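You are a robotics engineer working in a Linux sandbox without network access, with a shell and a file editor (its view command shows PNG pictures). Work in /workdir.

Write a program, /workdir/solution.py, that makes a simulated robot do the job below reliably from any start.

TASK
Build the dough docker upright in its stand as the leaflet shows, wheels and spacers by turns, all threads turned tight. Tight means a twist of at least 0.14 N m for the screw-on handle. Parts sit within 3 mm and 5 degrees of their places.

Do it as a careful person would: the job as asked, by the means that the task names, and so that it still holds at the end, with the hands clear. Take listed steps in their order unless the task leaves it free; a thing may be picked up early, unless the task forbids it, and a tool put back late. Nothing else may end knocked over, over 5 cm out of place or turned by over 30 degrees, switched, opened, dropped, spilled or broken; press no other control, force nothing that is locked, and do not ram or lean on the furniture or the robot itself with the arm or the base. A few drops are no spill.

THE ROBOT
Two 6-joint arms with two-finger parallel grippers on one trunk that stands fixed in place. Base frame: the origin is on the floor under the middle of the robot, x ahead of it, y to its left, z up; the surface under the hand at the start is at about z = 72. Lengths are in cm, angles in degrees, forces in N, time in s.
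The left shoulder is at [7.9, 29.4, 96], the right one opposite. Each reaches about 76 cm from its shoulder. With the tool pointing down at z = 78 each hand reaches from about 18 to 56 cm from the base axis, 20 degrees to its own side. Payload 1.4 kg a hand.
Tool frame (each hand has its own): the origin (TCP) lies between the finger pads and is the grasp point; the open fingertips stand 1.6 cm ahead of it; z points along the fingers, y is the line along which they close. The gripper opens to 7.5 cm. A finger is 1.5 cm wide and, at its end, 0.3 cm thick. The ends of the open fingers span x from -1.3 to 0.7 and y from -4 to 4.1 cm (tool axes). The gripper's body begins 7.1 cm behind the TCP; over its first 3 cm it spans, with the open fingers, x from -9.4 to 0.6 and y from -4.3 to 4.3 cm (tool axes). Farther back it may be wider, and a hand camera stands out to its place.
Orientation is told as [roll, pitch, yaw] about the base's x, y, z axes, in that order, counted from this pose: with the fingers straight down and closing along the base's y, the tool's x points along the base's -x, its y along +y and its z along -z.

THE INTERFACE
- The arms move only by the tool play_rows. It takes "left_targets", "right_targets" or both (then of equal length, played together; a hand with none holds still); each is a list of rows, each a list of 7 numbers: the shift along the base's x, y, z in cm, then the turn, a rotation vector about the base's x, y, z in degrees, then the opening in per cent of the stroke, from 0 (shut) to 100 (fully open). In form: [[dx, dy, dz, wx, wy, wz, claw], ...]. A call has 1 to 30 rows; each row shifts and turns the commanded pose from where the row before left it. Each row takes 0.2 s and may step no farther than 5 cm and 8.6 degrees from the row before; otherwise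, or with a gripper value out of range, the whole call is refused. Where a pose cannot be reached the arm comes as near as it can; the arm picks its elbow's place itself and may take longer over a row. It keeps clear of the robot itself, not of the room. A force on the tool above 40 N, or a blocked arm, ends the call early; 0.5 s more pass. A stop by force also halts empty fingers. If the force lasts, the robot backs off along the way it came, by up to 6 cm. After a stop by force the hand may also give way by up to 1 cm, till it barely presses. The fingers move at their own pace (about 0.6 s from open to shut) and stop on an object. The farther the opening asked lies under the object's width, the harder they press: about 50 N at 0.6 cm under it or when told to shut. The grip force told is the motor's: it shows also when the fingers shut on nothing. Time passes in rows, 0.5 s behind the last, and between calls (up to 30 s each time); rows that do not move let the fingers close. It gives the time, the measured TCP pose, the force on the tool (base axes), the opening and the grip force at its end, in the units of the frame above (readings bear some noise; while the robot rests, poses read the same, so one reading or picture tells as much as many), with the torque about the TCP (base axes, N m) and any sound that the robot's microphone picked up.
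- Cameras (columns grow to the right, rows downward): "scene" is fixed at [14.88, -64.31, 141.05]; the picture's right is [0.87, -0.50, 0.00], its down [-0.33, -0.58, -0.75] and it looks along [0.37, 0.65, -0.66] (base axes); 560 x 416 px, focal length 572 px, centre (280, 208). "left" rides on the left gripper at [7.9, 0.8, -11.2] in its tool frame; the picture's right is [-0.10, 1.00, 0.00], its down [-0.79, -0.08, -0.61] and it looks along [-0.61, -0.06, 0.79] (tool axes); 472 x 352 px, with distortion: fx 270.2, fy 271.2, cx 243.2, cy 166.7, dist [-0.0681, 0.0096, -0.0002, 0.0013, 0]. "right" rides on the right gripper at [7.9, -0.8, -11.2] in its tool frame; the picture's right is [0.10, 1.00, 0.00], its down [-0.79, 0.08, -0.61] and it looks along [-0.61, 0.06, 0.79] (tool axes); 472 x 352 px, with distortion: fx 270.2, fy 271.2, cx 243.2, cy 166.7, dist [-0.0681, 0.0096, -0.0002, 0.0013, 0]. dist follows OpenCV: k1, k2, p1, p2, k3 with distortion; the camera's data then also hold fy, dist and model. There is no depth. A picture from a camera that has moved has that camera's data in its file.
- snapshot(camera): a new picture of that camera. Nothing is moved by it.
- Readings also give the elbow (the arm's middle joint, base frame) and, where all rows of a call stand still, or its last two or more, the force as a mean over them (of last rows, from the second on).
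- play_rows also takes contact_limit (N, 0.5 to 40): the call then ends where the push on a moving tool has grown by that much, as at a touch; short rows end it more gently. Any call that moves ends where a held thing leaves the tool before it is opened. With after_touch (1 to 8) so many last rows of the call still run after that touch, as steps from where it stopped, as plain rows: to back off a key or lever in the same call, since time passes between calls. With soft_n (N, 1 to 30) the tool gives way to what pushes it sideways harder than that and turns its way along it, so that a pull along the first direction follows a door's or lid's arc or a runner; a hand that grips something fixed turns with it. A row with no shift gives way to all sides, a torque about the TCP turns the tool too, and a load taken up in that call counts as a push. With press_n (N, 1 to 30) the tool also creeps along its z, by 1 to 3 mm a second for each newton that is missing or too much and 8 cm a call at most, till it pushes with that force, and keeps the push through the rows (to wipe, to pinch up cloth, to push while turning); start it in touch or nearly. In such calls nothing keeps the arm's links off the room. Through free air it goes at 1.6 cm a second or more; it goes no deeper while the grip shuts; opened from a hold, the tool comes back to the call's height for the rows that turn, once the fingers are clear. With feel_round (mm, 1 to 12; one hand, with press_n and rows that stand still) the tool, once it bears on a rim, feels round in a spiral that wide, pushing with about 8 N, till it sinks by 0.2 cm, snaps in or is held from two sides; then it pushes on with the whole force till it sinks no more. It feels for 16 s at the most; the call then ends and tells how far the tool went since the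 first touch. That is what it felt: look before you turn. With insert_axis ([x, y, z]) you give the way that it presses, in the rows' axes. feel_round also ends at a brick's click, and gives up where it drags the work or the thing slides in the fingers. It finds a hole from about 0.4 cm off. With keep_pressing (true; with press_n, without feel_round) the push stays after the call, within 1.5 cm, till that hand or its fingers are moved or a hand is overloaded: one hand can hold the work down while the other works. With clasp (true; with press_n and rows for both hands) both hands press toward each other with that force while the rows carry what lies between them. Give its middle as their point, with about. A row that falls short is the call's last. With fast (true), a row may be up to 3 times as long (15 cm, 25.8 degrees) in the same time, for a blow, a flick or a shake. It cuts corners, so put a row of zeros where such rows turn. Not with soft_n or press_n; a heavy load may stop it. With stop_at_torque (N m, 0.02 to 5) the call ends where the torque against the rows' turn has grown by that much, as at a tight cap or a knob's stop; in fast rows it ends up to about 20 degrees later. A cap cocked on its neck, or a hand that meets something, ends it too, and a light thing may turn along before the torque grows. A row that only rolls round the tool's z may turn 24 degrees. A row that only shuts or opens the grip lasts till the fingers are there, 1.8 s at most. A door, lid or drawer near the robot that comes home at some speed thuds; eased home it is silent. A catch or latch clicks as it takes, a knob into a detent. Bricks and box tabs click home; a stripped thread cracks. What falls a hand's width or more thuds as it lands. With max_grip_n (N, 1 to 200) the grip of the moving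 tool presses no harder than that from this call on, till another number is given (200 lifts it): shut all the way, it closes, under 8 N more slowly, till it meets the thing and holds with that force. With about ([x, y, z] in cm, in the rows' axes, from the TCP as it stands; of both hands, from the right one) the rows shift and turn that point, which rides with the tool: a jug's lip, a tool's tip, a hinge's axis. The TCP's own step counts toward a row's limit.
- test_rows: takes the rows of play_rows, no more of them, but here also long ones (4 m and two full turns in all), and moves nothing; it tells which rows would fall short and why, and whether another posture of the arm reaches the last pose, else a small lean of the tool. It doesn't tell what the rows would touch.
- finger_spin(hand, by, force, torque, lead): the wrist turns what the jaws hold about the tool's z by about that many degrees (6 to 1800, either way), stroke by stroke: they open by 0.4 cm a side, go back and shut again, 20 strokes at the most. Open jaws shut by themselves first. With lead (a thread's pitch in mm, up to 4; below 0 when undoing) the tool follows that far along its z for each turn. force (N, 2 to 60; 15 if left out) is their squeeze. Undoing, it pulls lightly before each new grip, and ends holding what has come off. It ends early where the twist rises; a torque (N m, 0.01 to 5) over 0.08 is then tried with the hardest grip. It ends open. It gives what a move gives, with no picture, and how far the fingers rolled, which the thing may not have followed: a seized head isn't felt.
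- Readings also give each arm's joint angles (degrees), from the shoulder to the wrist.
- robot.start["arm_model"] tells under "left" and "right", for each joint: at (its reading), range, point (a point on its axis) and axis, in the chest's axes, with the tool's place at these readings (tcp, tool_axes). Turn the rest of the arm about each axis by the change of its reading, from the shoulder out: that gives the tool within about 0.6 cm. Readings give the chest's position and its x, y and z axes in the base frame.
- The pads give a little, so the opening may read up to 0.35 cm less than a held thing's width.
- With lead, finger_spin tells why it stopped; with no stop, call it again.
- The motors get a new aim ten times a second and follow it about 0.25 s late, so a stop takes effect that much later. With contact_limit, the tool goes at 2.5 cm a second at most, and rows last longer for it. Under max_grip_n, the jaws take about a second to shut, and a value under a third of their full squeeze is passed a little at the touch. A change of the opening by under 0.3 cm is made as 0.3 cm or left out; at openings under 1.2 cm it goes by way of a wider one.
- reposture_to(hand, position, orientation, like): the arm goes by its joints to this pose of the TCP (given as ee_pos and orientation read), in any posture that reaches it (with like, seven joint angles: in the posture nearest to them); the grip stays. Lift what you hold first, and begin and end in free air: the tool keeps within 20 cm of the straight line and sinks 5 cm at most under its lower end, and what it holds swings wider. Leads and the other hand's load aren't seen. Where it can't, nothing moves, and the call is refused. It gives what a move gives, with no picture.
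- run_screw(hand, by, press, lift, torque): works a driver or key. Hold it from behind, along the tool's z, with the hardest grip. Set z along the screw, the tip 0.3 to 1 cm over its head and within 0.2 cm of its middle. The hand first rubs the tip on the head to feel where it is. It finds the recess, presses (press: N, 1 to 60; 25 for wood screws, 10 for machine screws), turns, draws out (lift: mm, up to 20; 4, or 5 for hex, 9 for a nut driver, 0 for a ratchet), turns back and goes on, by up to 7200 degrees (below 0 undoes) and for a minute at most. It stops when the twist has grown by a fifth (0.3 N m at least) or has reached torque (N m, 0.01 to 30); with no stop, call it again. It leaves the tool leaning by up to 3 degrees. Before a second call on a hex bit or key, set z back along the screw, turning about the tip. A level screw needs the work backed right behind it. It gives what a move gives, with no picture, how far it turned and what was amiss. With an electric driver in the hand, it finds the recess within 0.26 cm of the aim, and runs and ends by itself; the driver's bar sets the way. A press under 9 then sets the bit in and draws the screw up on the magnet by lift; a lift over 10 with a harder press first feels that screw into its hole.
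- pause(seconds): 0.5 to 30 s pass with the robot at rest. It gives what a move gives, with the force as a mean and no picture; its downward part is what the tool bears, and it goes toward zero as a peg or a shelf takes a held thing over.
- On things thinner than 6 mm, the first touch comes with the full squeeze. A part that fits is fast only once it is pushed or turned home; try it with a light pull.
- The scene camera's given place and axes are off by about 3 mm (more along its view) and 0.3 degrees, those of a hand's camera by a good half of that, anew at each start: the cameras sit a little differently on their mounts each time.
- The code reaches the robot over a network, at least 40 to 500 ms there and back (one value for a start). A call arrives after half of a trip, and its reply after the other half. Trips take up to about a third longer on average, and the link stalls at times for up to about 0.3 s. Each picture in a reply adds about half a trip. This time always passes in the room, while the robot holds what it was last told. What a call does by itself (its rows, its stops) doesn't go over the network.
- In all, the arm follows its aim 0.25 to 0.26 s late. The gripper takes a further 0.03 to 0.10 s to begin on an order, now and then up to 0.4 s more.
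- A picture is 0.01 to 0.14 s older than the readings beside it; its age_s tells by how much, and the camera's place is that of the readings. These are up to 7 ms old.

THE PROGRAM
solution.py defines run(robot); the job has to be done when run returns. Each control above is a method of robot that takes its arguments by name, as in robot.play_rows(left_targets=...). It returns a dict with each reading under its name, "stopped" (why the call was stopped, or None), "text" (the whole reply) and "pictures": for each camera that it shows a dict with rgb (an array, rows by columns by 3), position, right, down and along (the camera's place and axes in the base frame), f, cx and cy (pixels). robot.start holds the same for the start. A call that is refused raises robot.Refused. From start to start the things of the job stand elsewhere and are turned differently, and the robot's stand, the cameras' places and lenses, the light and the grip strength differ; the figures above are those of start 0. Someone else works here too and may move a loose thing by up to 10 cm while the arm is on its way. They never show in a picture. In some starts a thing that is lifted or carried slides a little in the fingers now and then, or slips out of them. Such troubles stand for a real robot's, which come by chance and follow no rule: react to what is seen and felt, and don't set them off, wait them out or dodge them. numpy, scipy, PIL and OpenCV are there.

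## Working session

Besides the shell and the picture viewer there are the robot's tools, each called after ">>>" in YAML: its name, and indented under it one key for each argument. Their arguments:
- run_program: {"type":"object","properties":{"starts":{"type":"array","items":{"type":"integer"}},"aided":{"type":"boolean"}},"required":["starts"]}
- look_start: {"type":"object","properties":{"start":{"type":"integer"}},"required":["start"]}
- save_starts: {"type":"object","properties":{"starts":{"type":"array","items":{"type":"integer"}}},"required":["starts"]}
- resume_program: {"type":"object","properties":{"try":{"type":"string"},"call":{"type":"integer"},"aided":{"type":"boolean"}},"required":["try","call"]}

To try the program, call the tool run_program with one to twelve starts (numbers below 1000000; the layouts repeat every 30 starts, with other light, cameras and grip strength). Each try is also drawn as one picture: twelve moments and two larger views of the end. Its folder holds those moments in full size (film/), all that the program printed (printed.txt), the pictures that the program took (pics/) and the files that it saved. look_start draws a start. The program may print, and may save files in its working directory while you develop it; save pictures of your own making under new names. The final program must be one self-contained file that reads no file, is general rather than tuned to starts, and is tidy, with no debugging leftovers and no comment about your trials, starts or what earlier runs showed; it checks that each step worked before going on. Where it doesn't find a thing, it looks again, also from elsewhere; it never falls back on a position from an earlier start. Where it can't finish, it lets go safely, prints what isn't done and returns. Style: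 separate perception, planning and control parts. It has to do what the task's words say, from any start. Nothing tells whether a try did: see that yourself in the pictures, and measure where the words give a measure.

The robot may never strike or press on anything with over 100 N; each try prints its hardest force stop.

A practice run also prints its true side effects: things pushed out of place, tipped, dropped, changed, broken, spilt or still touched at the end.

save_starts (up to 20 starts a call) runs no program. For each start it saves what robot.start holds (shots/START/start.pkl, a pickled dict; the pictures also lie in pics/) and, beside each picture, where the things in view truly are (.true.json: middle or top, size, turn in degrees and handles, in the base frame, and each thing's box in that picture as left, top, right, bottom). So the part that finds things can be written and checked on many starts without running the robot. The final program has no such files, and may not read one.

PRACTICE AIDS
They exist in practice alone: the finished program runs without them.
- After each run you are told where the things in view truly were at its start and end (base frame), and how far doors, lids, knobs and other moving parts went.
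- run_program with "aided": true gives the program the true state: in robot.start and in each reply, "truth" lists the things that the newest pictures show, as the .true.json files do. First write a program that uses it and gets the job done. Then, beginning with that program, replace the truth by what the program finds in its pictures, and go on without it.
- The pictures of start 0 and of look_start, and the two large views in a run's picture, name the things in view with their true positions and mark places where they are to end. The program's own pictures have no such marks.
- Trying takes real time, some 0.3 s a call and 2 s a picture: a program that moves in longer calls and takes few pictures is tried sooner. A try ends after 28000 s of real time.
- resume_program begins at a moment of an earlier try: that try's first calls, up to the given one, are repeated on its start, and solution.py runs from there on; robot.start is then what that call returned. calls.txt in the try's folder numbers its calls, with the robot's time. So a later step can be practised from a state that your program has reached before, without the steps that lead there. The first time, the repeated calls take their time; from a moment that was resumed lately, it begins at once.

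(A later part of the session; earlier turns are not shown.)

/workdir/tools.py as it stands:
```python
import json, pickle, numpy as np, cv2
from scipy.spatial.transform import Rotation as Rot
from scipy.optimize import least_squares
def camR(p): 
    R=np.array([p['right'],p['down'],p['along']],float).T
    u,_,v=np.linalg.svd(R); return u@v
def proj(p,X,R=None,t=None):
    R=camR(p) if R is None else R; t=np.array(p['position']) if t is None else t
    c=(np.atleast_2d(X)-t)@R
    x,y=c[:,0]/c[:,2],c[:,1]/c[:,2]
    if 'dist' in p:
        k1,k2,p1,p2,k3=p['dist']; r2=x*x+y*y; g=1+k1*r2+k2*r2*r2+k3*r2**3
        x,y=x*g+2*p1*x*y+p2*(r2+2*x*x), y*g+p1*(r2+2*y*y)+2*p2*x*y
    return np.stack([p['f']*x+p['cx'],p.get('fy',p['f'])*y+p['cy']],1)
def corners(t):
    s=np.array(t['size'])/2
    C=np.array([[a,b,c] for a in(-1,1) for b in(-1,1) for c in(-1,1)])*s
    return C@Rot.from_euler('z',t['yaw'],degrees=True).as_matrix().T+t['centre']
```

```bash
cd /workdir; python3 -c "
from tools import *
np.set_printoptions(precision=2,suppress=True,linewidth=200)
for s in range(30):
  d=pickle.load(open(f'shots/{s}/start.pkl','rb'))
  out=[]
  for c in ['left','right']:
    p=d['pictures'][c]; X=[];U=[]
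    for t in json.load(open(f'shots/{s}/pics/000_{c}.true.json'))['things']:
      if 'box' not in t: continue
      b=t['box']
      if t['name'] in('spiked wheel','red spacer') and b[0]>1 and b[1]>1 and b[2]<471:
        w,h=b[2]-b[0],b[3]-b[1]
        if 0.7<w/h<1.4: X.append(t['centre']);U.append([(b[0]+b[2])/2,(b[1]+b[3])/2])
    if len(X)<3: out.append('-'*40); continue
    X=np.array(X);U=np.array(U);R0=camR(p)
    f=lambda x: np.r_[(proj(p,X,Rot.from_rotvec(x[:3],degrees=True).as_matrix()@R0,p['position']+x[3:])-U).ravel(),x[3:]/1.0]
    r=least_squares(f,np.zeros(6),loss='soft_l1')
    out.append(f'{c} n{len(X)} rot {r.x[:3]} pos {r.x[3:]} res {np.abs(r.fun[:-3]).max():.1f}')
  print(s,*out,sep=' | ')
"

```

```text
0 | ---------------------------------------- | ----------------------------------------
1 | left n5 rot [ 3.98 -1.28 -7.08] pos [-0.45  0.61  0.23] res 6.1 | ----------------------------------------
2 | left n3 rot [-1.05  1.6  -0.57] pos [0.52 0.54 0.21] res 0.4 | ----------------------------------------
3 | left n3 rot [-3.84  1.59 -0.46] pos [-0.26  0.39  0.42] res 0.2 | ----------------------------------------
4 | left n3 rot [ 0.91 -0.28  2.35] pos [-0.14 -0.39  0.19] res 0.2 | ----------------------------------------
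5 | left n8 rot [ 2.   -0.11 -0.19] pos [ 0.6 -0.1 -0.3] res 0.4 | right n4 rot [-2.33  0.21  2.22] pos [ 0.2  -0.09 -0.27] res 0.2
6 | left n5 rot [ 4.35  2.84 -1.32] pos [ 1.03  0.9  -0.2 ] res 0.4 | ----------------------------------------
7 | left n4 rot [-0.02 -0.49  1.56] pos [-0.31 -0.33  0.21] res 0.8 | right n3 rot [ 0.14  0.86 -4.23] pos [ 0.01  0.53 -0.13] res 0.2
8 | ---------------------------------------- | right n4 rot [-0.52 -0.08  2.36] pos [-0.12 -0.12  0.19] res 0.1
9 | left n8 rot [0.52 1.31 1.09] pos [ 0.12  0.18 -0.04] res 2.4 | ----------------------------------------
10 | ---------------------------------------- | ----------------------------------------
11 | left n3 rot [-0.46  0.19  1.43] pos [0.18 0.22 0.02] res 0.2 | ----------------------------------------
12 | left n3 rot [-0.07  1.17 -0.55] pos [0.27 0.16 0.19] res 0.3 | right n4 rot [-2.24  0.88  0.42] pos [ 0.11 -0.28  0.09] res 0.2
13 | left n6 rot [ 3.8   1.94 -0.79] pos [ 0.59  0.47 -0.03] res 0.7 | ----------------------------------------
14 | left n3 rot [ 0.64 -0.17 -1.19] pos [-0.47 -0.67 -0.06] res 0.7 | ----------------------------------------
15 | left n6 rot [1.48 0.04 1.22] pos [ 0.06 -0.25 -0.03] res 0.6 | right n3 rot [0.43 0.75 1.08] pos [ 0.01 -0.07 -0.26] res 0.7
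16 | left n4 rot [0.66 1.54 2.91] pos [ 0.25  0.29 -0.06] res 0.3 | ----------------------------------------
17 | left n5 rot [0.66 0.6  0.28] pos [-0.01  0.11  0.2 ] res 0.4 | right n4 rot [-2.39  2.79  2.13] pos [ 0.19 -1.29 -0.13] res 0.5
18 | left n3 rot [ 0.91  1.24 -1.75] pos [ 0.7   0.29 -0.38] res 0.7 | ----------------------------------------
19 | left n7 rot [-1.26 -3.01 -1.35] pos [-0.37 -0.52 -0.58] res 0.6 | right n4 rot [ 2.02 -2.07 -0.98] pos [-0.51  0.2  -0.1 ] res 0.3
20 | left n3 rot [-0.46 -0.96 -0.26] pos [-0.19  0.39  0.07] res 0.1 | right n3 rot [ 0.17 -1.17  0.24] pos [-0.21 -0.07  0.13] res 0.1
21 | left n3 rot [ 0.94  0.81 -2.19] pos [0.08 0.   0.04] res 0.1 | ----------------------------------------
22 | left n9 rot [-0.33  0.26  2.01] pos [-0.37 -0.3   0.13] res 0.8 | right n4 rot [-0.62  1.32  1.14] pos [-0.01 -0.17 -0.25] res 0.9
23 | left n4 rot [0.48 2.07 1.53] pos [ 0.34  0.3  -0.09] res 2.8 | ----------------------------------------
24 | left n5 rot [0.25 1.53 4.11] pos [ 0.47  0.12 -0.08] res 0.8 | right n6 rot [ 0.99 -3.11  0.75] pos [-0.1   0.03 -0.39] res 0.7
25 | ---------------------------------------- | right n3 rot [-2.36  0.05  3.23] pos [ 0.16 -0.2  -0.11] res 0.7
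26 | left n5 rot [0.66 2.04 2.08] pos [-0.05  0.58 -0.06] res 10.1 | right n4 rot [-1.26 -3.33 -3.29] pos [-1.01  0.26  0.37] res 3.0
27 | left n6 rot [ 1.32 -1.69  1.09] pos [-0.2  -0.54 -0.71] res 1.1 | right n5 rot [-3.42  0.41  4.74] pos [-0.39 -0.28  0.01] res 1.0
28 | left n5 rot [-1.56  0.18 -2.11] pos [0.18 0.18 0.03] res 0.5 | right n3 rot [-3.68  1.03  1.19] pos [ 0.14 -0.16 -0.46] res 1.6
29 | left n4 rot [-2.23 -0.06  2.33] pos [-0.39 -0.17 -0.35] res 4.5 | right n4 rot [-2.19 -1.43  1.88] pos [-0.81 -0.37 -0.49] res 1.2
```

```bash
cd /workdir; cat > kin.py <<'E'
import numpy as np
from scipy.spatial.transform import Rotation as Rot
class Kin:
    def __init__(s,m,chest=(0,0,96.0)):
        k=[0,1,3,4,5,6]; s.k=k
        s.at=np.radians(np.array(m['at'])[k]); s.rng=np.radians(np.array(m['range'])[k])
        s.pt=np.array(m['point'])[k]+chest; a=np.array(m['axis'])[k]; s.ax=a/np.linalg.norm(a,axis=1)[:,None]
        s.p=np.array(m['tcp'])+chest; u,_,v=np.linalg.svd(np.array(m['tool_axes']).T); s.R=u@v
    def fk(s,q,jac=False):
        R=np.eye(3);t=np.zeros(3);A=[];P=[]
        for i in range(6):
            A.append(R@s.ax[i]);P.append(R@s.pt[i]+t)
            r=Rot.from_rotvec(s.ax[i]*(q[i]-s.at[i])).as_matrix()
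            t=t+R@(s.pt[i]-r@s.pt[i]);R=R@r
        p=R@s.p+t
        if jac: 
            A=np.array(A);P=np.array(P)
            return p,R@s.R,np.vstack([np.cross(A,p-P).T,A.T]),P
        return p,R@s.R
    def ik(s,p,R,q=None):
        q=s.at.copy() if q is None else q.copy()
        for it in range(80):
            pp,RR,J,_=s.fk(q,True)
            e=np.r_[p-pp,20*Rot.from_matrix(R@RR.T).as_rotvec()]
            if np.abs(e).max()<1e-3: break
            J[3:]*=20
            d=np.linalg.solve(J.T@J+0.5*np.eye(6),J.T@e); d*=min(1,0.3/np.abs(d).max())
            q=np.clip(q+d,s.rng[:,0],s.rng[:,1])
        return q,np.linalg.norm(e)
R0=np.diag([-1.,1,-1])
def rpy(o): return Rot.from_euler('xyz',o,degrees=True).as_matrix()@R0
E
python3 -c "
from kin import *
import pickle
np.set_printoptions(precision=2,suppress=True,linewidth=200)
d=pickle.load(open('shots/0/start.pkl','rb'))
K={h:Kin(d['arm_model'][h]) for h in('left','right')}
for s in (1,4,20,29):
  e=pickle.load(open(f'shots/{s}/start.pkl','rb'))
  for h in K:
    p,R=K[h].fk(np.radians(np.array(e[h+'_joint angles'])[K[h].k]))
    print(s,h,p-e[h+'_ee_pos'],Rot.from_matrix(R@rpy(e[h+'_orientation']).T).as_rotvec(degrees=True))
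k=K['left']
p,R,J,P=k.fk(np.radians([0,0,90,90,90,0]),True);print(p,R,P)
# reach table: radius vs tilt at z
for z in (74,80,96,98,102,106):
  for tilt in (-30,-15,0,15,30,45,60,75,90):
    ok=[]
    for r in range(10,80,1):
      q,e=k.ik(np.array([6+r,30,z]),rpy([0,-tilt,0]),np.radians([0,30,90,30,90,0]))
      if e<0.05: ok.append(r)
    print(z,tilt,(min(ok),max(ok)) if ok else None,end=' | ')
  print()
"

```

```text
1 left [ 0.    0.02 -0.02] [0.04 0.04 0.01]
1 right [ 0.   -0.    0.02] [-0.02  0.   -0.1 ]
4 left [ 0.02  0.01 -0.01] [-0.05 -0.01  0.01]
4 right [0.02 0.02 0.02] [-0.04  0.04  0.1 ]
20 left [ 0.01 -0.03  0.01] [ 0.01 -0.08  0.  ]
20 right [-0.01 -0.01  0.03] [0. 0. 0.]
29 left [-0.04 -0.   -0.02] [-0.04  0.02  0.01]
29 right [-0.   -0.01 -0.02] [-0.01  0.04 -0.  ]
[ 28.1   30.   104.37] [[-1. -0.  0.]
 [-0.  1.  0.]
 [-0.  0. -1.]] [[  6.    30.    91.91]
 [  8.    30.    96.  ]
 [  8.    30.   122.4 ]
 [ 32.5   30.   128.41]
 [ 36.45  30.   121.  ]
 [ 32.5   30.01 117.47]]
74 -30 (10, 36) | 74 -15 (10, 43) | 74 0 (10, 49) | 74 15 (13, 55) | 74 30 (19, 61) | 74 45 (25, 67) | 74 60 (34, 71) | 74 75 (47, 74) | 74 90 (59, 74) | 
80 -30 (10, 34) | 80 -15 (10, 42) | 80 0 (10, 48) | 80 15 (10, 54) | 80 30 (15, 61) | 80 45 (24, 67) | 80 60 (30, 72) | 80 75 (42, 75) | 80 90 (57, 76) | 
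96 -30 None | 96 -15 (10, 28) | 96 0 (10, 40) | 96 15 (10, 49) | 96 30 (10, 56) | 96 45 (10, 63) | 96 60 (15, 69) | 96 75 (22, 74) | 96 90 (34, 77) | 
98 -30 None | 98 -15 (10, 23) | 98 0 (10, 38) | 98 15 (10, 48) | 98 30 (10, 55) | 98 45 (10, 62) | 98 60 (13, 69) | 98 75 (21, 74) | 98 90 (32, 77) | 
102 -30 None | 102 -15 None | 102 0 (14, 31) | 102 15 (10, 44) | 102 30 (10, 53) | 102 45 (10, 60) | 102 60 (10, 67) | 102 75 (18, 73) | 102 90 (24, 76) | 
106 -30 None | 106 -15 None | 106 0 None | 106 15 (14, 39) | 106 30 (10, 49) | 106 45 (10, 57) | 106 60 (10, 65) | 106 75 (14, 71) | 106 90 (21, 75) | 
```

```bash
cd /workdir; cat > dev.py <<'E'
import numpy as np, pickle, time
from scipy.spatial.transform import Rotation as Rot
R0=np.diag([-1.,1,-1])
def rpy(o): return Rot.from_euler('xyz',o,degrees=True).as_matrix()@R0
def ori(yaw,tilt,side=0):
    return (Rot.from_euler('z',yaw,degrees=True)*Rot.from_euler('y',-tilt,degrees=True)*Rot.from_euler('x',side,degrees=True)).as_matrix()@R0
class Dev:
    def __init__(s,robot):
        s.r=robot; s.last=robot.start; s.log=[('start',robot.start)]
        s.cmd={h:[np.array(s.last[h+'_ee_pos']),rpy(s.last[h+'_orientation'])] for h in('left','right')}
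        s.claw={'left':100,'right':100}
    def pose(s,h): return np.array(s.last[h+'_ee_pos']),rpy(s.last[h+'_orientation'])
    def rec(s,tag,r):
        s.last={**s.last,**r}; s.log.append((tag,r)); return r
    def show(s,h,tag=''):
        p,R=s.pose(h); L=s.last
        print(tag,h,'t',L['time_s'],'p',p.round(2),'ep',(p-s.cmd[h][0]).round(2),'eR',Rot.from_matrix(R@s.cmd[h][1].T).as_rotvec(degrees=True).round(1),'F',L[h+'_contact_force'],'T',L[h+'_wrist_torque'],'w',L[h+'_width'],L[h+'_grasp_force'],'q',L[h+'_joint angles'],L['stopped'] or '')
    def go(s,h,p=None,R=None,claw=None,step=3.0,rot=7.0,tag='',**kw):
        p0,Ra=s.cmd[h]; p=p0 if p is None else np.array(p,float); R=Ra if R is None else R
        if claw is not None: s.claw[h]=claw
        d=p-p0; w=Rot.from_matrix(R@Ra.T).as_rotvec(degrees=True)
        n=int(max(1,np.ceil(np.linalg.norm(d)/step),np.ceil(np.linalg.norm(w)/rot)))
        rows=[[*(d/n),*(w/n),s.claw[h]]]*n
        for i in range(0,n,30):
            r=s.rec(tag,s.r.play_rows(**{h+'_targets':[[float(x) for x in q] for q in rows[i:i+30]]},**kw))
        s.cmd[h]=[p,R]; s.show(h,tag); return r
    def snap(s,c,tag=''):
        return s.rec(tag,s.r.snapshot(camera=c))
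    def save(s): pickle.dump(s.log,open('log.pkl','wb'))
def things(robot):
    T={}
    for t in robot.start['truth'] if isinstance(robot.start['truth'],list) else robot.start['truth']['things']:
        T.setdefault(t['name'],[]).append(t)
    return T
E
cat > solution.py <<'E'
import sys; sys.path.insert(0,'/workdir')
from dev import *
def run(robot):
    print(robot.start['truth']); print([m for m in dir(robot) if not m.startswith('_')])
    D=Dev(robot)
    t=time.time()
    r=D.go('left',D.cmd['left'][0]+[0,0,1]); print(r['text'],list(r),list(r['pictures']),time.time()-t)
    for i in range(4): D.go('left',D.cmd['left'][0])
    for i in range(6): D.go('left',D.cmd['left'][0]+[0.1,0,0])
    for i in range(6): D.go('left',D.cmd['left'][0]+[-0.1,0,0])
    t=time.time();r=D.snap('left'); print(r['text'],list(r),list(r['pictures']),time.time()-t)
    D.save()
E
```

```text
(no output)
```

>>> run_program:
  starts: [0]
  aided: true

```text
start 0: the program ran to its end; ended at 15 s after 18 calls; force stops 0; side effects: none; picture: runs/004_start0/film.png
truly, at the start (base frame, cm): docker stand middle [43.4, 7.6, 74.6], turned -30.0 degrees; docker spindle middle [40.6, -26.4, 83.9], turned -88.0 degrees; spiked wheel middle [32.1, 27.2, 73.9], turned -109.0 degrees; red spacer middle [51.2, -29.5, 73.5], turned -88.0 degrees; spiked wheel middle [34.3, 38.2, 73.9], turned -27.0 degrees; red spacer middle [27.0, -9.5, 73.5], turned 71.0 degrees; spiked wheel middle [54.8, 47.5, 73.9], turned -63.0 degrees; red spacer middle [26.1, -16.3, 73.5], turned -21.0 degrees; spiked wheel middle [45.8, 43.8, 73.9], turned -158.0 degrees; red spacer middle [46.9, -25.3, 73.5], turned -43.0 degrees; spiked wheel middle [48.8, 34.5, 73.9], turned 156.0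 degrees; screw-on handle middle [45.7, -20.2, 74.2], turned 102.0 degrees; docker parts board middle [38.3, -19.5, 73.7], turned -88.0 degrees; spiked wheel board middle [43.2, 39.1, 72.5], turned -91.0 degrees; docker leaflet middle [69.8, -14.8, 85.3], turned -90.0 degrees
truly, at the end (base frame, cm): docker stand middle [43.4, 7.6, 74.6], turned -30.0 degrees; docker spindle middle [40.6, -26.4, 83.9], turned -88.0 degrees; spiked wheel middle [32.1, 27.2, 73.9], turned -109.0 degrees; red spacer middle [51.2, -29.5, 73.5], turned -88.0 degrees; spiked wheel middle [34.3, 38.2, 73.9], turned -27.0 degrees; red spacer middle [27.0, -9.5, 73.5], turned 71.0 degrees; spiked wheel middle [54.8, 47.5, 73.9], turned -63.0 degrees; red spacer middle [26.1, -16.3, 73.5], turned -21.0 degrees; spiked wheel middle [45.8, 43.8, 73.9], turned -158.0 degrees; red spacer middle [46.9, -25.3, 73.5], turned -43.0 degrees; spiked wheel middle [48.8, 34.5, 73.9], turned 156.0 degrees; screw-on handle middle [45.7, -20.2, 74.2], turned 102.0 degrees; docker parts board middle [38.3, -19.5, 73.7], turned -88.0 degrees; spiked wheel board middle [43.2, 39.1, 72.5], turned -91.0 degrees; docker leaflet middle [69.8, -14.8, 85.3], turned -90.0 degrees
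.82 94.99] ep [ 0.01  0.02 -0.33] eR [0.  0.1 0. ] F [-1.9, 0.1, -0.9] T [-0.01, -0.06, 0.01] w 7.5 0.1 q [17.5, 15.6, 0.0, 93.5, 70.2, 90.6, 17.4] 
 left t 4.3 p [34.57 19.82 95.  ] ep [ 0.02  0.02 -0.32] eR [0.  0.1 0. ] F [-0.9, 0.4, -1.2] T [-0.05, -0.02, 0.01] w 7.5 0.0 q [17.5, 15.6, 0.0, 93.5, 70.2, 90.6, 17.4] 
 left t 5.2 p [34.64 19.83 94.99] ep [-0.01  0.03 -0.33] eR [0.  0.1 0. ] F [-0.8, -0.6, -1.0] T [0.02, -0.03, 0.01] w 7.5 0.0 q [17.4, 15.6, 0.0, 93.5, 70.1, 90.6, 17.3] 
 left t 6.1 p [34.66 19.8  95.05] ep [-0.09  0.   -0.27] eR [-0.  -0.1  0. ] F [-1.2, -0.3, -0.9] T [-0.01, -0.06, 0.0] w 7.5 0.0 q [17.4, 15.6, 0.0, 93.3, 70.2, 90.6, 17.4] 
 left t 6.9 p [34.86 19.84 95.2 ] ep [ 0.01  0.04 -0.12] eR [-0.1 -0.3  0.1] F [-3.0, 0.1, -1.7] T [0.0, -0.04, 0.03] w 7.5 0.1 q [17.3, 15.6, 0.0, 92.9, 70.2, 90.6, 17.3] 
 left t 7.8 p [34.9  19.76 95.28] ep [-0.05 -0.04 -0.04] eR [-0.1 -0.5  0.1] F [-2.6, 1.2, -1.0] T [-0.01, -0.06, 0.01] w 7.5 0.0 q [17.4, 15.6, 0.0, 92.7, 70.3, 90.6, 17.4] 
 left t 8.6 p [34.94 19.8  95.29] ep [-0.11  0.   -0.03] eR [-0.2 -0.5  0.1] F [-2.8, 0.4, -0.7] T [-0.01, -0.04, 0.04] w 7.5 0.0 q [17.3, 15.7, 0.0, 92.7, 70.3, 90.6, 17.3] 
 left t 9.5 p [35.15 19.74 95.31] ep [-0.   -0.06 -0.01] eR [-0.2 -0.6  0.2] F [-3.5, 0.1, -0.8] T [0.0, -0.07, -0.01] w 7.5 0.0 q [17.3, 16.0, 0.0, 92.1, 70.4, 90.6, 17.3] 
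 left t 10.5 p [35.16 19.72 95.32] ep [ 0.11 -0.08  0.  ] eR [-0.2 -0.7  0.1] F [-3.7, 0.7, -1.4] T [0.01, -0.04, 0.02] w 7.5 0.1 q [17.3, 16.0, 0.0, 92.1, 70.3, 90.6, 17.3] 
 left t 11.4 p [35.16 19.72 95.33] ep [ 0.21 -0.08  0.01] eR [-0.2 -0.7  0.1] F [-1.9, -0.5, -0.7] T [0.0, -0.05, 0.02] w 7.5 0.0 q [17.3, 16.0, 0.0, 92.0, 70.3, 90.6, 17.3] 
 left t 12.2 p [35.15 19.69 95.33] ep [ 0.3  -0.11  0.01] eR [-0.2 -0.7  0.1] F [0.9, -0.8, 0.9] T [-0.01, -0.06, 0.03] w 7.5 0.1 q [17.4, 16.0, 0.0, 92.1, 70.3, 90.6, 17.3] 
 left t 13.1 p [35.14 19.68 95.33] ep [ 0.39 -0.12  0.01] eR [-0.2 -0.7  0.1] F [0.4, -0.7, 1.1] T [-0.03, -0.04, 0.03] w 7.5 0.1 q [17.4, 16.0, 0.0, 92.1, 70.3, 90.6, 17.3] 
 left t 14.0 p [35.1  19.66 95.31] ep [ 0.45 -0.14 -0.01] eR [-0.2 -0.7 -0. ] F [1.4, -0.7, 0.7] T [-0.01, -0.04, 0.01] w 7.5 0.1 q [17.4, 16.0, 0.0, 92.1, 70.3, 90.6, 17.4] 
 left t 14.8 p [34.94 19.78 95.2 ] ep [ 0.39 -0.02 -0.12] eR [-0.1 -0.3  0.1] F [1.3, -1.1, -0.4] T [-0.03, -0.05, 0.04] w 7.5 0.1 q [17.3, 15.9, 0.0, 92.5, 70.4, 90.6, 17.3] 
taken ['stopped', 'text', 'taken', 'truth', 'pictures'] ['left'] 0.6115062236785889
```

```bash
cd /workdir; ls runs/004_start0 runs/004_start0/*/ | head -60; head -c 4500 runs/004_start0/printed.txt | tail -c 2800; cat runs/004_start0/calls.txt | head -5
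```

```text
runs/004_start0:
calls.txt
film
film.png
log.pkl
pics
printed.txt
solution.py

runs/004_start0/film/:
00_0s.png
01_0s.png
02_5s.png
03_5s.png
04_5s.png
05_5s.png
06_11s.png
07_11s.png
08_11s.png
09_11s.png
10_15s.png
11_15s.png

runs/004_start0/pics/:
000_left.json
000_left.png
000_right.json
000_right.png
000_scene.json
000_scene.png
020_left.json
020_left.png
5], 'yaw': -88.0, 'tilt': 0, 'foot_top_z': [72.0, 75.5]}, {'name': 'spiked wheel board', 'centre': [43.2, 39.1, 72.5], 'size': [27.0, 32.0, 1.0], 'yaw': -91.0, 'tilt': 0, 'foot_top_z': [72.0, 73.0]}, {'name': 'docker leaflet', 'centre': [69.8, -14.8, 85.3], 'size': [42.0, 19.3, 26.5], 'yaw': -90.0, 'tilt': 0, 'foot_top_z': [72.0, 98.5]}]
['Refused', 'start']
 left t 0.8 p [34.52 19.83 94.99] ep [-0.03  0.03 -0.33] eR [0.1 0.2 0. ] F [-1.4, 0.8, -2.5] T [-0.04, -0.06, -0.01] w 7.5 0.0 q [17.4, 15.6, 0.0, 93.5, 70.2, 90.6, 17.4] 
time_s: 0.8
left_ee_pos: [34.52, 19.83, 94.99]
left_orientation: [0.4, -0.8, -0.1]
left_contact_force: [-1.4, 0.8, -2.5]
left_wrist_torque: [-0.04, -0.06, -0.01]
left_width: 7.5
left_grasp_force: 0.0
left_joint angles: [17.4, 15.6, 0.0, 93.5, 70.2, 90.6, 17.4]
left_elbow: [14.71, 27.31, 121.39]
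right_ee_pos: [36.3, -15.74, 94.37]
right_orientation: [0.9, -0.4, 0.0]
right_contact_force: [1.6, -0.7, -0.4]
right_wrist_torque: [0.01, 0.0, -0.01]
right_width: 7.5
right_grasp_force: 0.0
right_joint angles: [22.0, 22.3, 0.0, 86.0, 71.0, 89.3, 22.0]
right_elbow: [17.2, -25.5, 120.41]
left joints allow a turn about the tool's z of: [140.0, -100.0]
chest position: [-0.0, -0.01, 96.01]
chest axes: [[1.0, 0.0, 0.0], [0.0, 1.0, 0.0], [0.0, 0.0, 1.0]] ['stopped', 'text', 'time_s', 'left_ee_pos', 'left_orientation', 'left_contact_force', 'left_wrist_torque', 'left_width', 'left_grasp_force', 'left_joint angles', 'left_elbow', 'right_ee_pos', 'right_orientation', 'right_contact_force', 'right_wrist_torque', 'right_width', 'right_grasp_force', 'right_joint angles', 'right_elbow', "left joints allow a turn about the tool's z of", 'chest position', 'chest axes', 'truth', 'pictures'] [] 0.5912790298461914
 left t 1.7 p [34.55 19.82 94.98] ep [ 0.    0.02 -0.34] eR [0.1 0.1 0. ] F [-1.0, 0.6, -1.1] T [-0.02, -0.08, 0.01] w 7.5 0.0 q [17.5, 15.6, 0.0, 93.5, 70.2, 90.6, 17.4] 
 left t 2.6 p [34.56 19.82 94.99] ep [ 0.01  0.02 -0.33] eR [0.  0.1 0. ] F [-0.6, 0.7, -0.3] T [0.0, -0.05, -0.02] w 7.5 0.1 q [17.5, 15.6, 0.0, 93.5, 70.2, 90.6, 17.4] 
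 left t 3.5 p [34.56 19.82 94.99] ep [ 0.01  0.02 -0.33] eR [0.  0.1 0. ] F [-1.9, 0.1, -0.9] T [-0.01, -0.06, 0.01] w 7.5 0.1 q [17.5, 15.6, 0.0, 93.5, 70.2, 90.6, 17.4] 
 left t 4.3 p [34.57 19.82 95.  ] ep [ 0.02  0.02 -0.32] eR [0.  0.1 0. ] F [-0.9, 0.4, -1.2] T [-0.05, -0.02, 0.01] w 7.5 0.0 q [17.5, 15.6, 0.0, 93.5, 70.2, 90.6, 17.4] 
 left t 5.2 p [34.64 19.83 94.99] ep [-0.01  0.03 -0.33] eR [0.  0.1 0. ] F [-0.8, -0.6, -1.0] T [0.02, -0.03, 0.01] w 7.5 0.0 q [17.4, 15.6, 0.0, 93.5, 70.1, 90.6, 17.3] 
 left t 6.1 p [34.66 19.8  95.05] ep [-0.09  0.   -0.27] eR [-0.  -0.1  0. ] F [-1.2, -0.3, -0.9] T [-0.01, -0.06, 0.0] w 7.5 0.0 q [17.4, 15.6, 0.0, 93.3, 70.2, 90.6, 17.4] 
 left t 6.9 p [34.86 19.84 1 0.8 s play_rows
2 1.7 s play_rows
3 2.6 s play_rows
4 3.5 s play_rows
5 4.3 s play_rows
```

```bash
cd /workdir; cat > solution.py <<'E'
import sys; sys.path.insert(0,'/workdir')
from dev import *
def run(robot):
    D=Dev(robot); T=things(robot)
    sp=np.array(T['docker spindle'][0]['centre']); ha=np.array(T['screw-on handle'][0]['centre']); st=np.array(T['docker stand'][0]['centre'])
    def v(h,p,R,tag):
        D.go(h,p,R,tag=tag); D.snap(h,tag)
    v('left',[37.7,18.4,90],ori(0,0),'w1')
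    v('left',[37.7,18.4,79],ori(0,-30),'w2')
    v('left',[33,18.4,82],ori(0,0),'w3')
    v('left',[35,-0.2,90],ori(-40,0),'s0')
    v('left',[37.9,-0.2,81],ori(-40,-25),'s1')
    v('left',[36,2,81],ori(-40,30),'s2')
    v('left',[33,15,90],ori(0,0),'back')
    v('right',[30,-18,90],ori(0,0),'r0')
    v('right',[45,-16.7,80],ori(20,-10),'h1')
    v('right',[43,-14,79],ori(-50,10),'h2')
    v('right',[43,-19,79],ori(90,10),'h3')
    v('right',[33,-22,84],ori(-60,20),'p1')
    v('right',[33.5,-29,82],ori(-70,30),'p2')
    v('right',[33.5,-29,95],ori(-70,30),'p3')
    v('right',[33.5,-29,100],ori(-70,30),'p4')
    v('right',[35,-20,100],ori(0,30),'l0')
    v('right',[53,-20,92],ori(0,45),'l1')
    v('right',[53,-30,88],ori(0,45),'l2')
    D.save()
E
```

```text
(no output)
```

>>> run_program:
  starts: [3]
  aided: true

```text
start 3: the program ran to its end; ended at 47 s after 36 calls; force stops 0; side effects: none; picture: runs/005_start3/film.png
truly, at the start (base frame, cm): docker stand middle [37.9, -0.2, 74.6], turned 177.0 degrees; docker spindle middle [34.7, -33.6, 83.9], turned -89.0 degrees; spiked wheel middle [28.9, 14.2, 73.5], turned 105.0 degrees; red spacer middle [40.7, -36.7, 73.5], turned 33.0 degrees; spiked wheel middle [27.3, 29.8, 73.9], turned -152.0 degrees; red spacer middle [28.7, -20.8, 73.5], turned -165.0 degrees; spiked wheel middle [48.4, 33.4, 73.9], turned -92.0 degrees; spiked wheel middle [40.5, 31.3, 73.9], turned -147.0 degrees; red spacer middle [43.7, -29.1, 73.5], turned 74.0 degrees; spiked wheel middle [37.7, 18.4, 73.9], turned 37.0 degrees; screw-on handle middle [45.0, -16.7, 74.2], turned -65.0 degrees; docker parts board middle [32.6, -26.7, 73.7], turned -89.0 degrees; spiked wheel board middle [35.5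, 29.0, 72.5], turned -90.0 degrees; docker leaflet middle [64.6, -20.7, 85.3], turned -92.0 degrees
truly, at the end (base frame, cm): docker stand middle [37.9, -0.2, 74.6], turned 177.0 degrees; docker spindle middle [34.7, -33.6, 83.9], turned -89.0 degrees; spiked wheel middle [28.9, 14.2, 73.5], turned 105.0 degrees; red spacer middle [40.7, -36.7, 73.5], turned 33.0 degrees; spiked wheel middle [27.3, 29.8, 73.9], turned -152.0 degrees; spiked wheel middle [48.4, 33.4, 73.9], turned -92.0 degrees; spiked wheel middle [40.5, 31.3, 73.9], turned -147.0 degrees; red spacer middle [43.7, -29.1, 73.5], turned 74.0 degrees; spiked wheel middle [37.7, 18.4, 73.9], turned 37.0 degrees; screw-on handle middle [45.0, -16.7, 74.2], turned -65.0 degrees; docker leaflet middle [64.6, -20.7, 85.3], turned -92.0 degrees; docker parts board middle [32.6, -26.7, 73.7], turned -89.0 degrees; spiked wheel board middle [35.5, 29.0, 72.5], turned -90.0 degrees
p [35.86 -0.23 87.03] ep [-2.04 -0.03  6.03] eR [-10.7 -13.   -0.1] F [0.6, -1.4, 0.5] T [0.03, -0.03, 0.04] w 7.5 0.0 q [44.7, 61.0, 0.0, 39.6, 87.6, 89.5, 4.7] 
s2 left t 12.6 p [34.08  2.11 86.04] ep [-1.92  0.11  5.04] eR [-10.1 -11.3   0.2] F [2.5, -3.8, -1.5] T [0.06, 0.11, -0.02] w 7.5 0.0 q [45.9, 9.0, 0.0, 134.0, -8.0, 93.9, 4.6] 
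back left t 15.2 p [30.98 14.78 95.32] ep [-2.02 -0.22  5.32] eR [ -0.5 -16.3  -0.7] F [-1.0, -1.0, -1.8] T [-0.02, -0.09, -0.07] w 7.5 0.1 q [31.6, -0.2, 0.0, 110.1, 55.8, 98.0, 29.9] 
r0 right t 16.8 p [ 29.86 -18.09  89.74] ep [-0.14 -0.09 -0.26] eR [0.4 0.8 0.3] F [4.4, 1.5, 0.3] T [-0.03, 0.06, 0.05] w 7.5 0.0 q [22.5, 11.0, 0.0, 111.8, 57.8, 89.3, 22.3] 
h1 right t 19.3 p [ 45.02 -16.48  80.32] ep [0.02 0.22 0.32] eR [ 0.7 -0.7 -0.1] F [-7.3, -1.7, -0.8] T [0.01, 0.0, -0.07] w 7.5 0.1 q [19.1, 60.2, 0.0, 56.8, 72.1, 89.7, -0.9] 
h2 right t 22.5 p [ 42.79 -13.97  78.41] ep [-0.21  0.03 -0.59] eR [0.2 1.2 0.3] F [4.8, 2.1, -0.2] T [0.04, 0.07, 0.01] w 7.5 0.0 q [21.3, 40.3, 0.0, 95.0, 42.4, 98.8, 70.8] 
h3 right t 27.9 p [ 43.03 -18.88  78.53] ep [ 0.03  0.12 -0.47] eR [-0.4  0.2  0. ] F [5.2, 2.4, -1.4] T [-0.02, 0.01, -0.03] w 7.5 0.0 q [18.9, 36.9, 0.0, 100.7, 39.4, 80.9, -70.9] 
p1 right t 33.3 p [ 33.38 -21.88  83.83] ep [ 0.38  0.12 -0.17] eR [0.3 0.2 0.4] F [3.1, -0.4, -0.9] T [0.05, -0.03, 0.02] w 7.5 0.0 q [19.3, 9.9, 0.0, 126.6, 39.6, 109.2, 78.2] 
p2 right t 35.1 p [ 33.79 -28.61  82.25] ep [0.29 0.39 0.25] eR [0.6 0.  0.5] F [-2.1, -0.3, 1.2] T [0.08, 0.04, 0.08] w 7.5 0.1 q [11.7, 9.6, 0.0, 132.8, 32.4, 119.0, 79.9] 
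p3 right t 37.3 p [ 33.49 -28.71  94.32] ep [-0.01  0.29 -0.68] eR [0.4 1.1 0.2] F [0.0, 0.6, -2.1] T [0.05, -0.01, -0.01] w 7.5 0.0 q [11.6, -1.4, 0.0, 114.4, 63.1, 119.0, 80.2] 
p4 right t 38.8 p [ 33.73 -28.71  99.35] ep [ 0.23  0.29 -0.65] eR [0.4 1.  0.2] F [0.7, 0.4, -3.1] T [0.04, -0.06, 0.01] w 7.5 0.1 q [11.5, -1.6, 0.0, 103.1, 74.5, 119.0, 80.1] 
l0 right t 42.0 p [ 35.19 -20.3  100.01] ep [ 0.19 -0.3   0.01] eR [-0.4  0.4 -1. ] F [2.0, -0.1, 2.1] T [-0.06, 0.03, -0.11] w 7.5 0.1 q [21.7, -8.5, 0.0, 109.8, 51.2, 101.4, 19.9] 
l1 right t 44.5 p [ 52.94 -19.85  92.19] ep [-0.06  0.15  0.19] eR [ 0.2  0.3 -0.1] F [-0.1, 1.3, 0.5] T [-0.01, 0.08, -0.1] w 7.5 0.1 q [14.8, 19.5, 0.0, 103.9, 12.9, 100.3, 10.8] 
l2 right t 46.3 p [ 53.52 -30.1   88.73] ep [ 0.52 -0.1   0.73] eR [ 0.1 -0.8 -0.2] F [-0.2, 0.9, 1.1] T [-0.05, 0.09, -0.09] w 7.5 0.1 q [-0.1, 20.5, 0.0, 111.9, 1.8, 90.1, 0.2]
```

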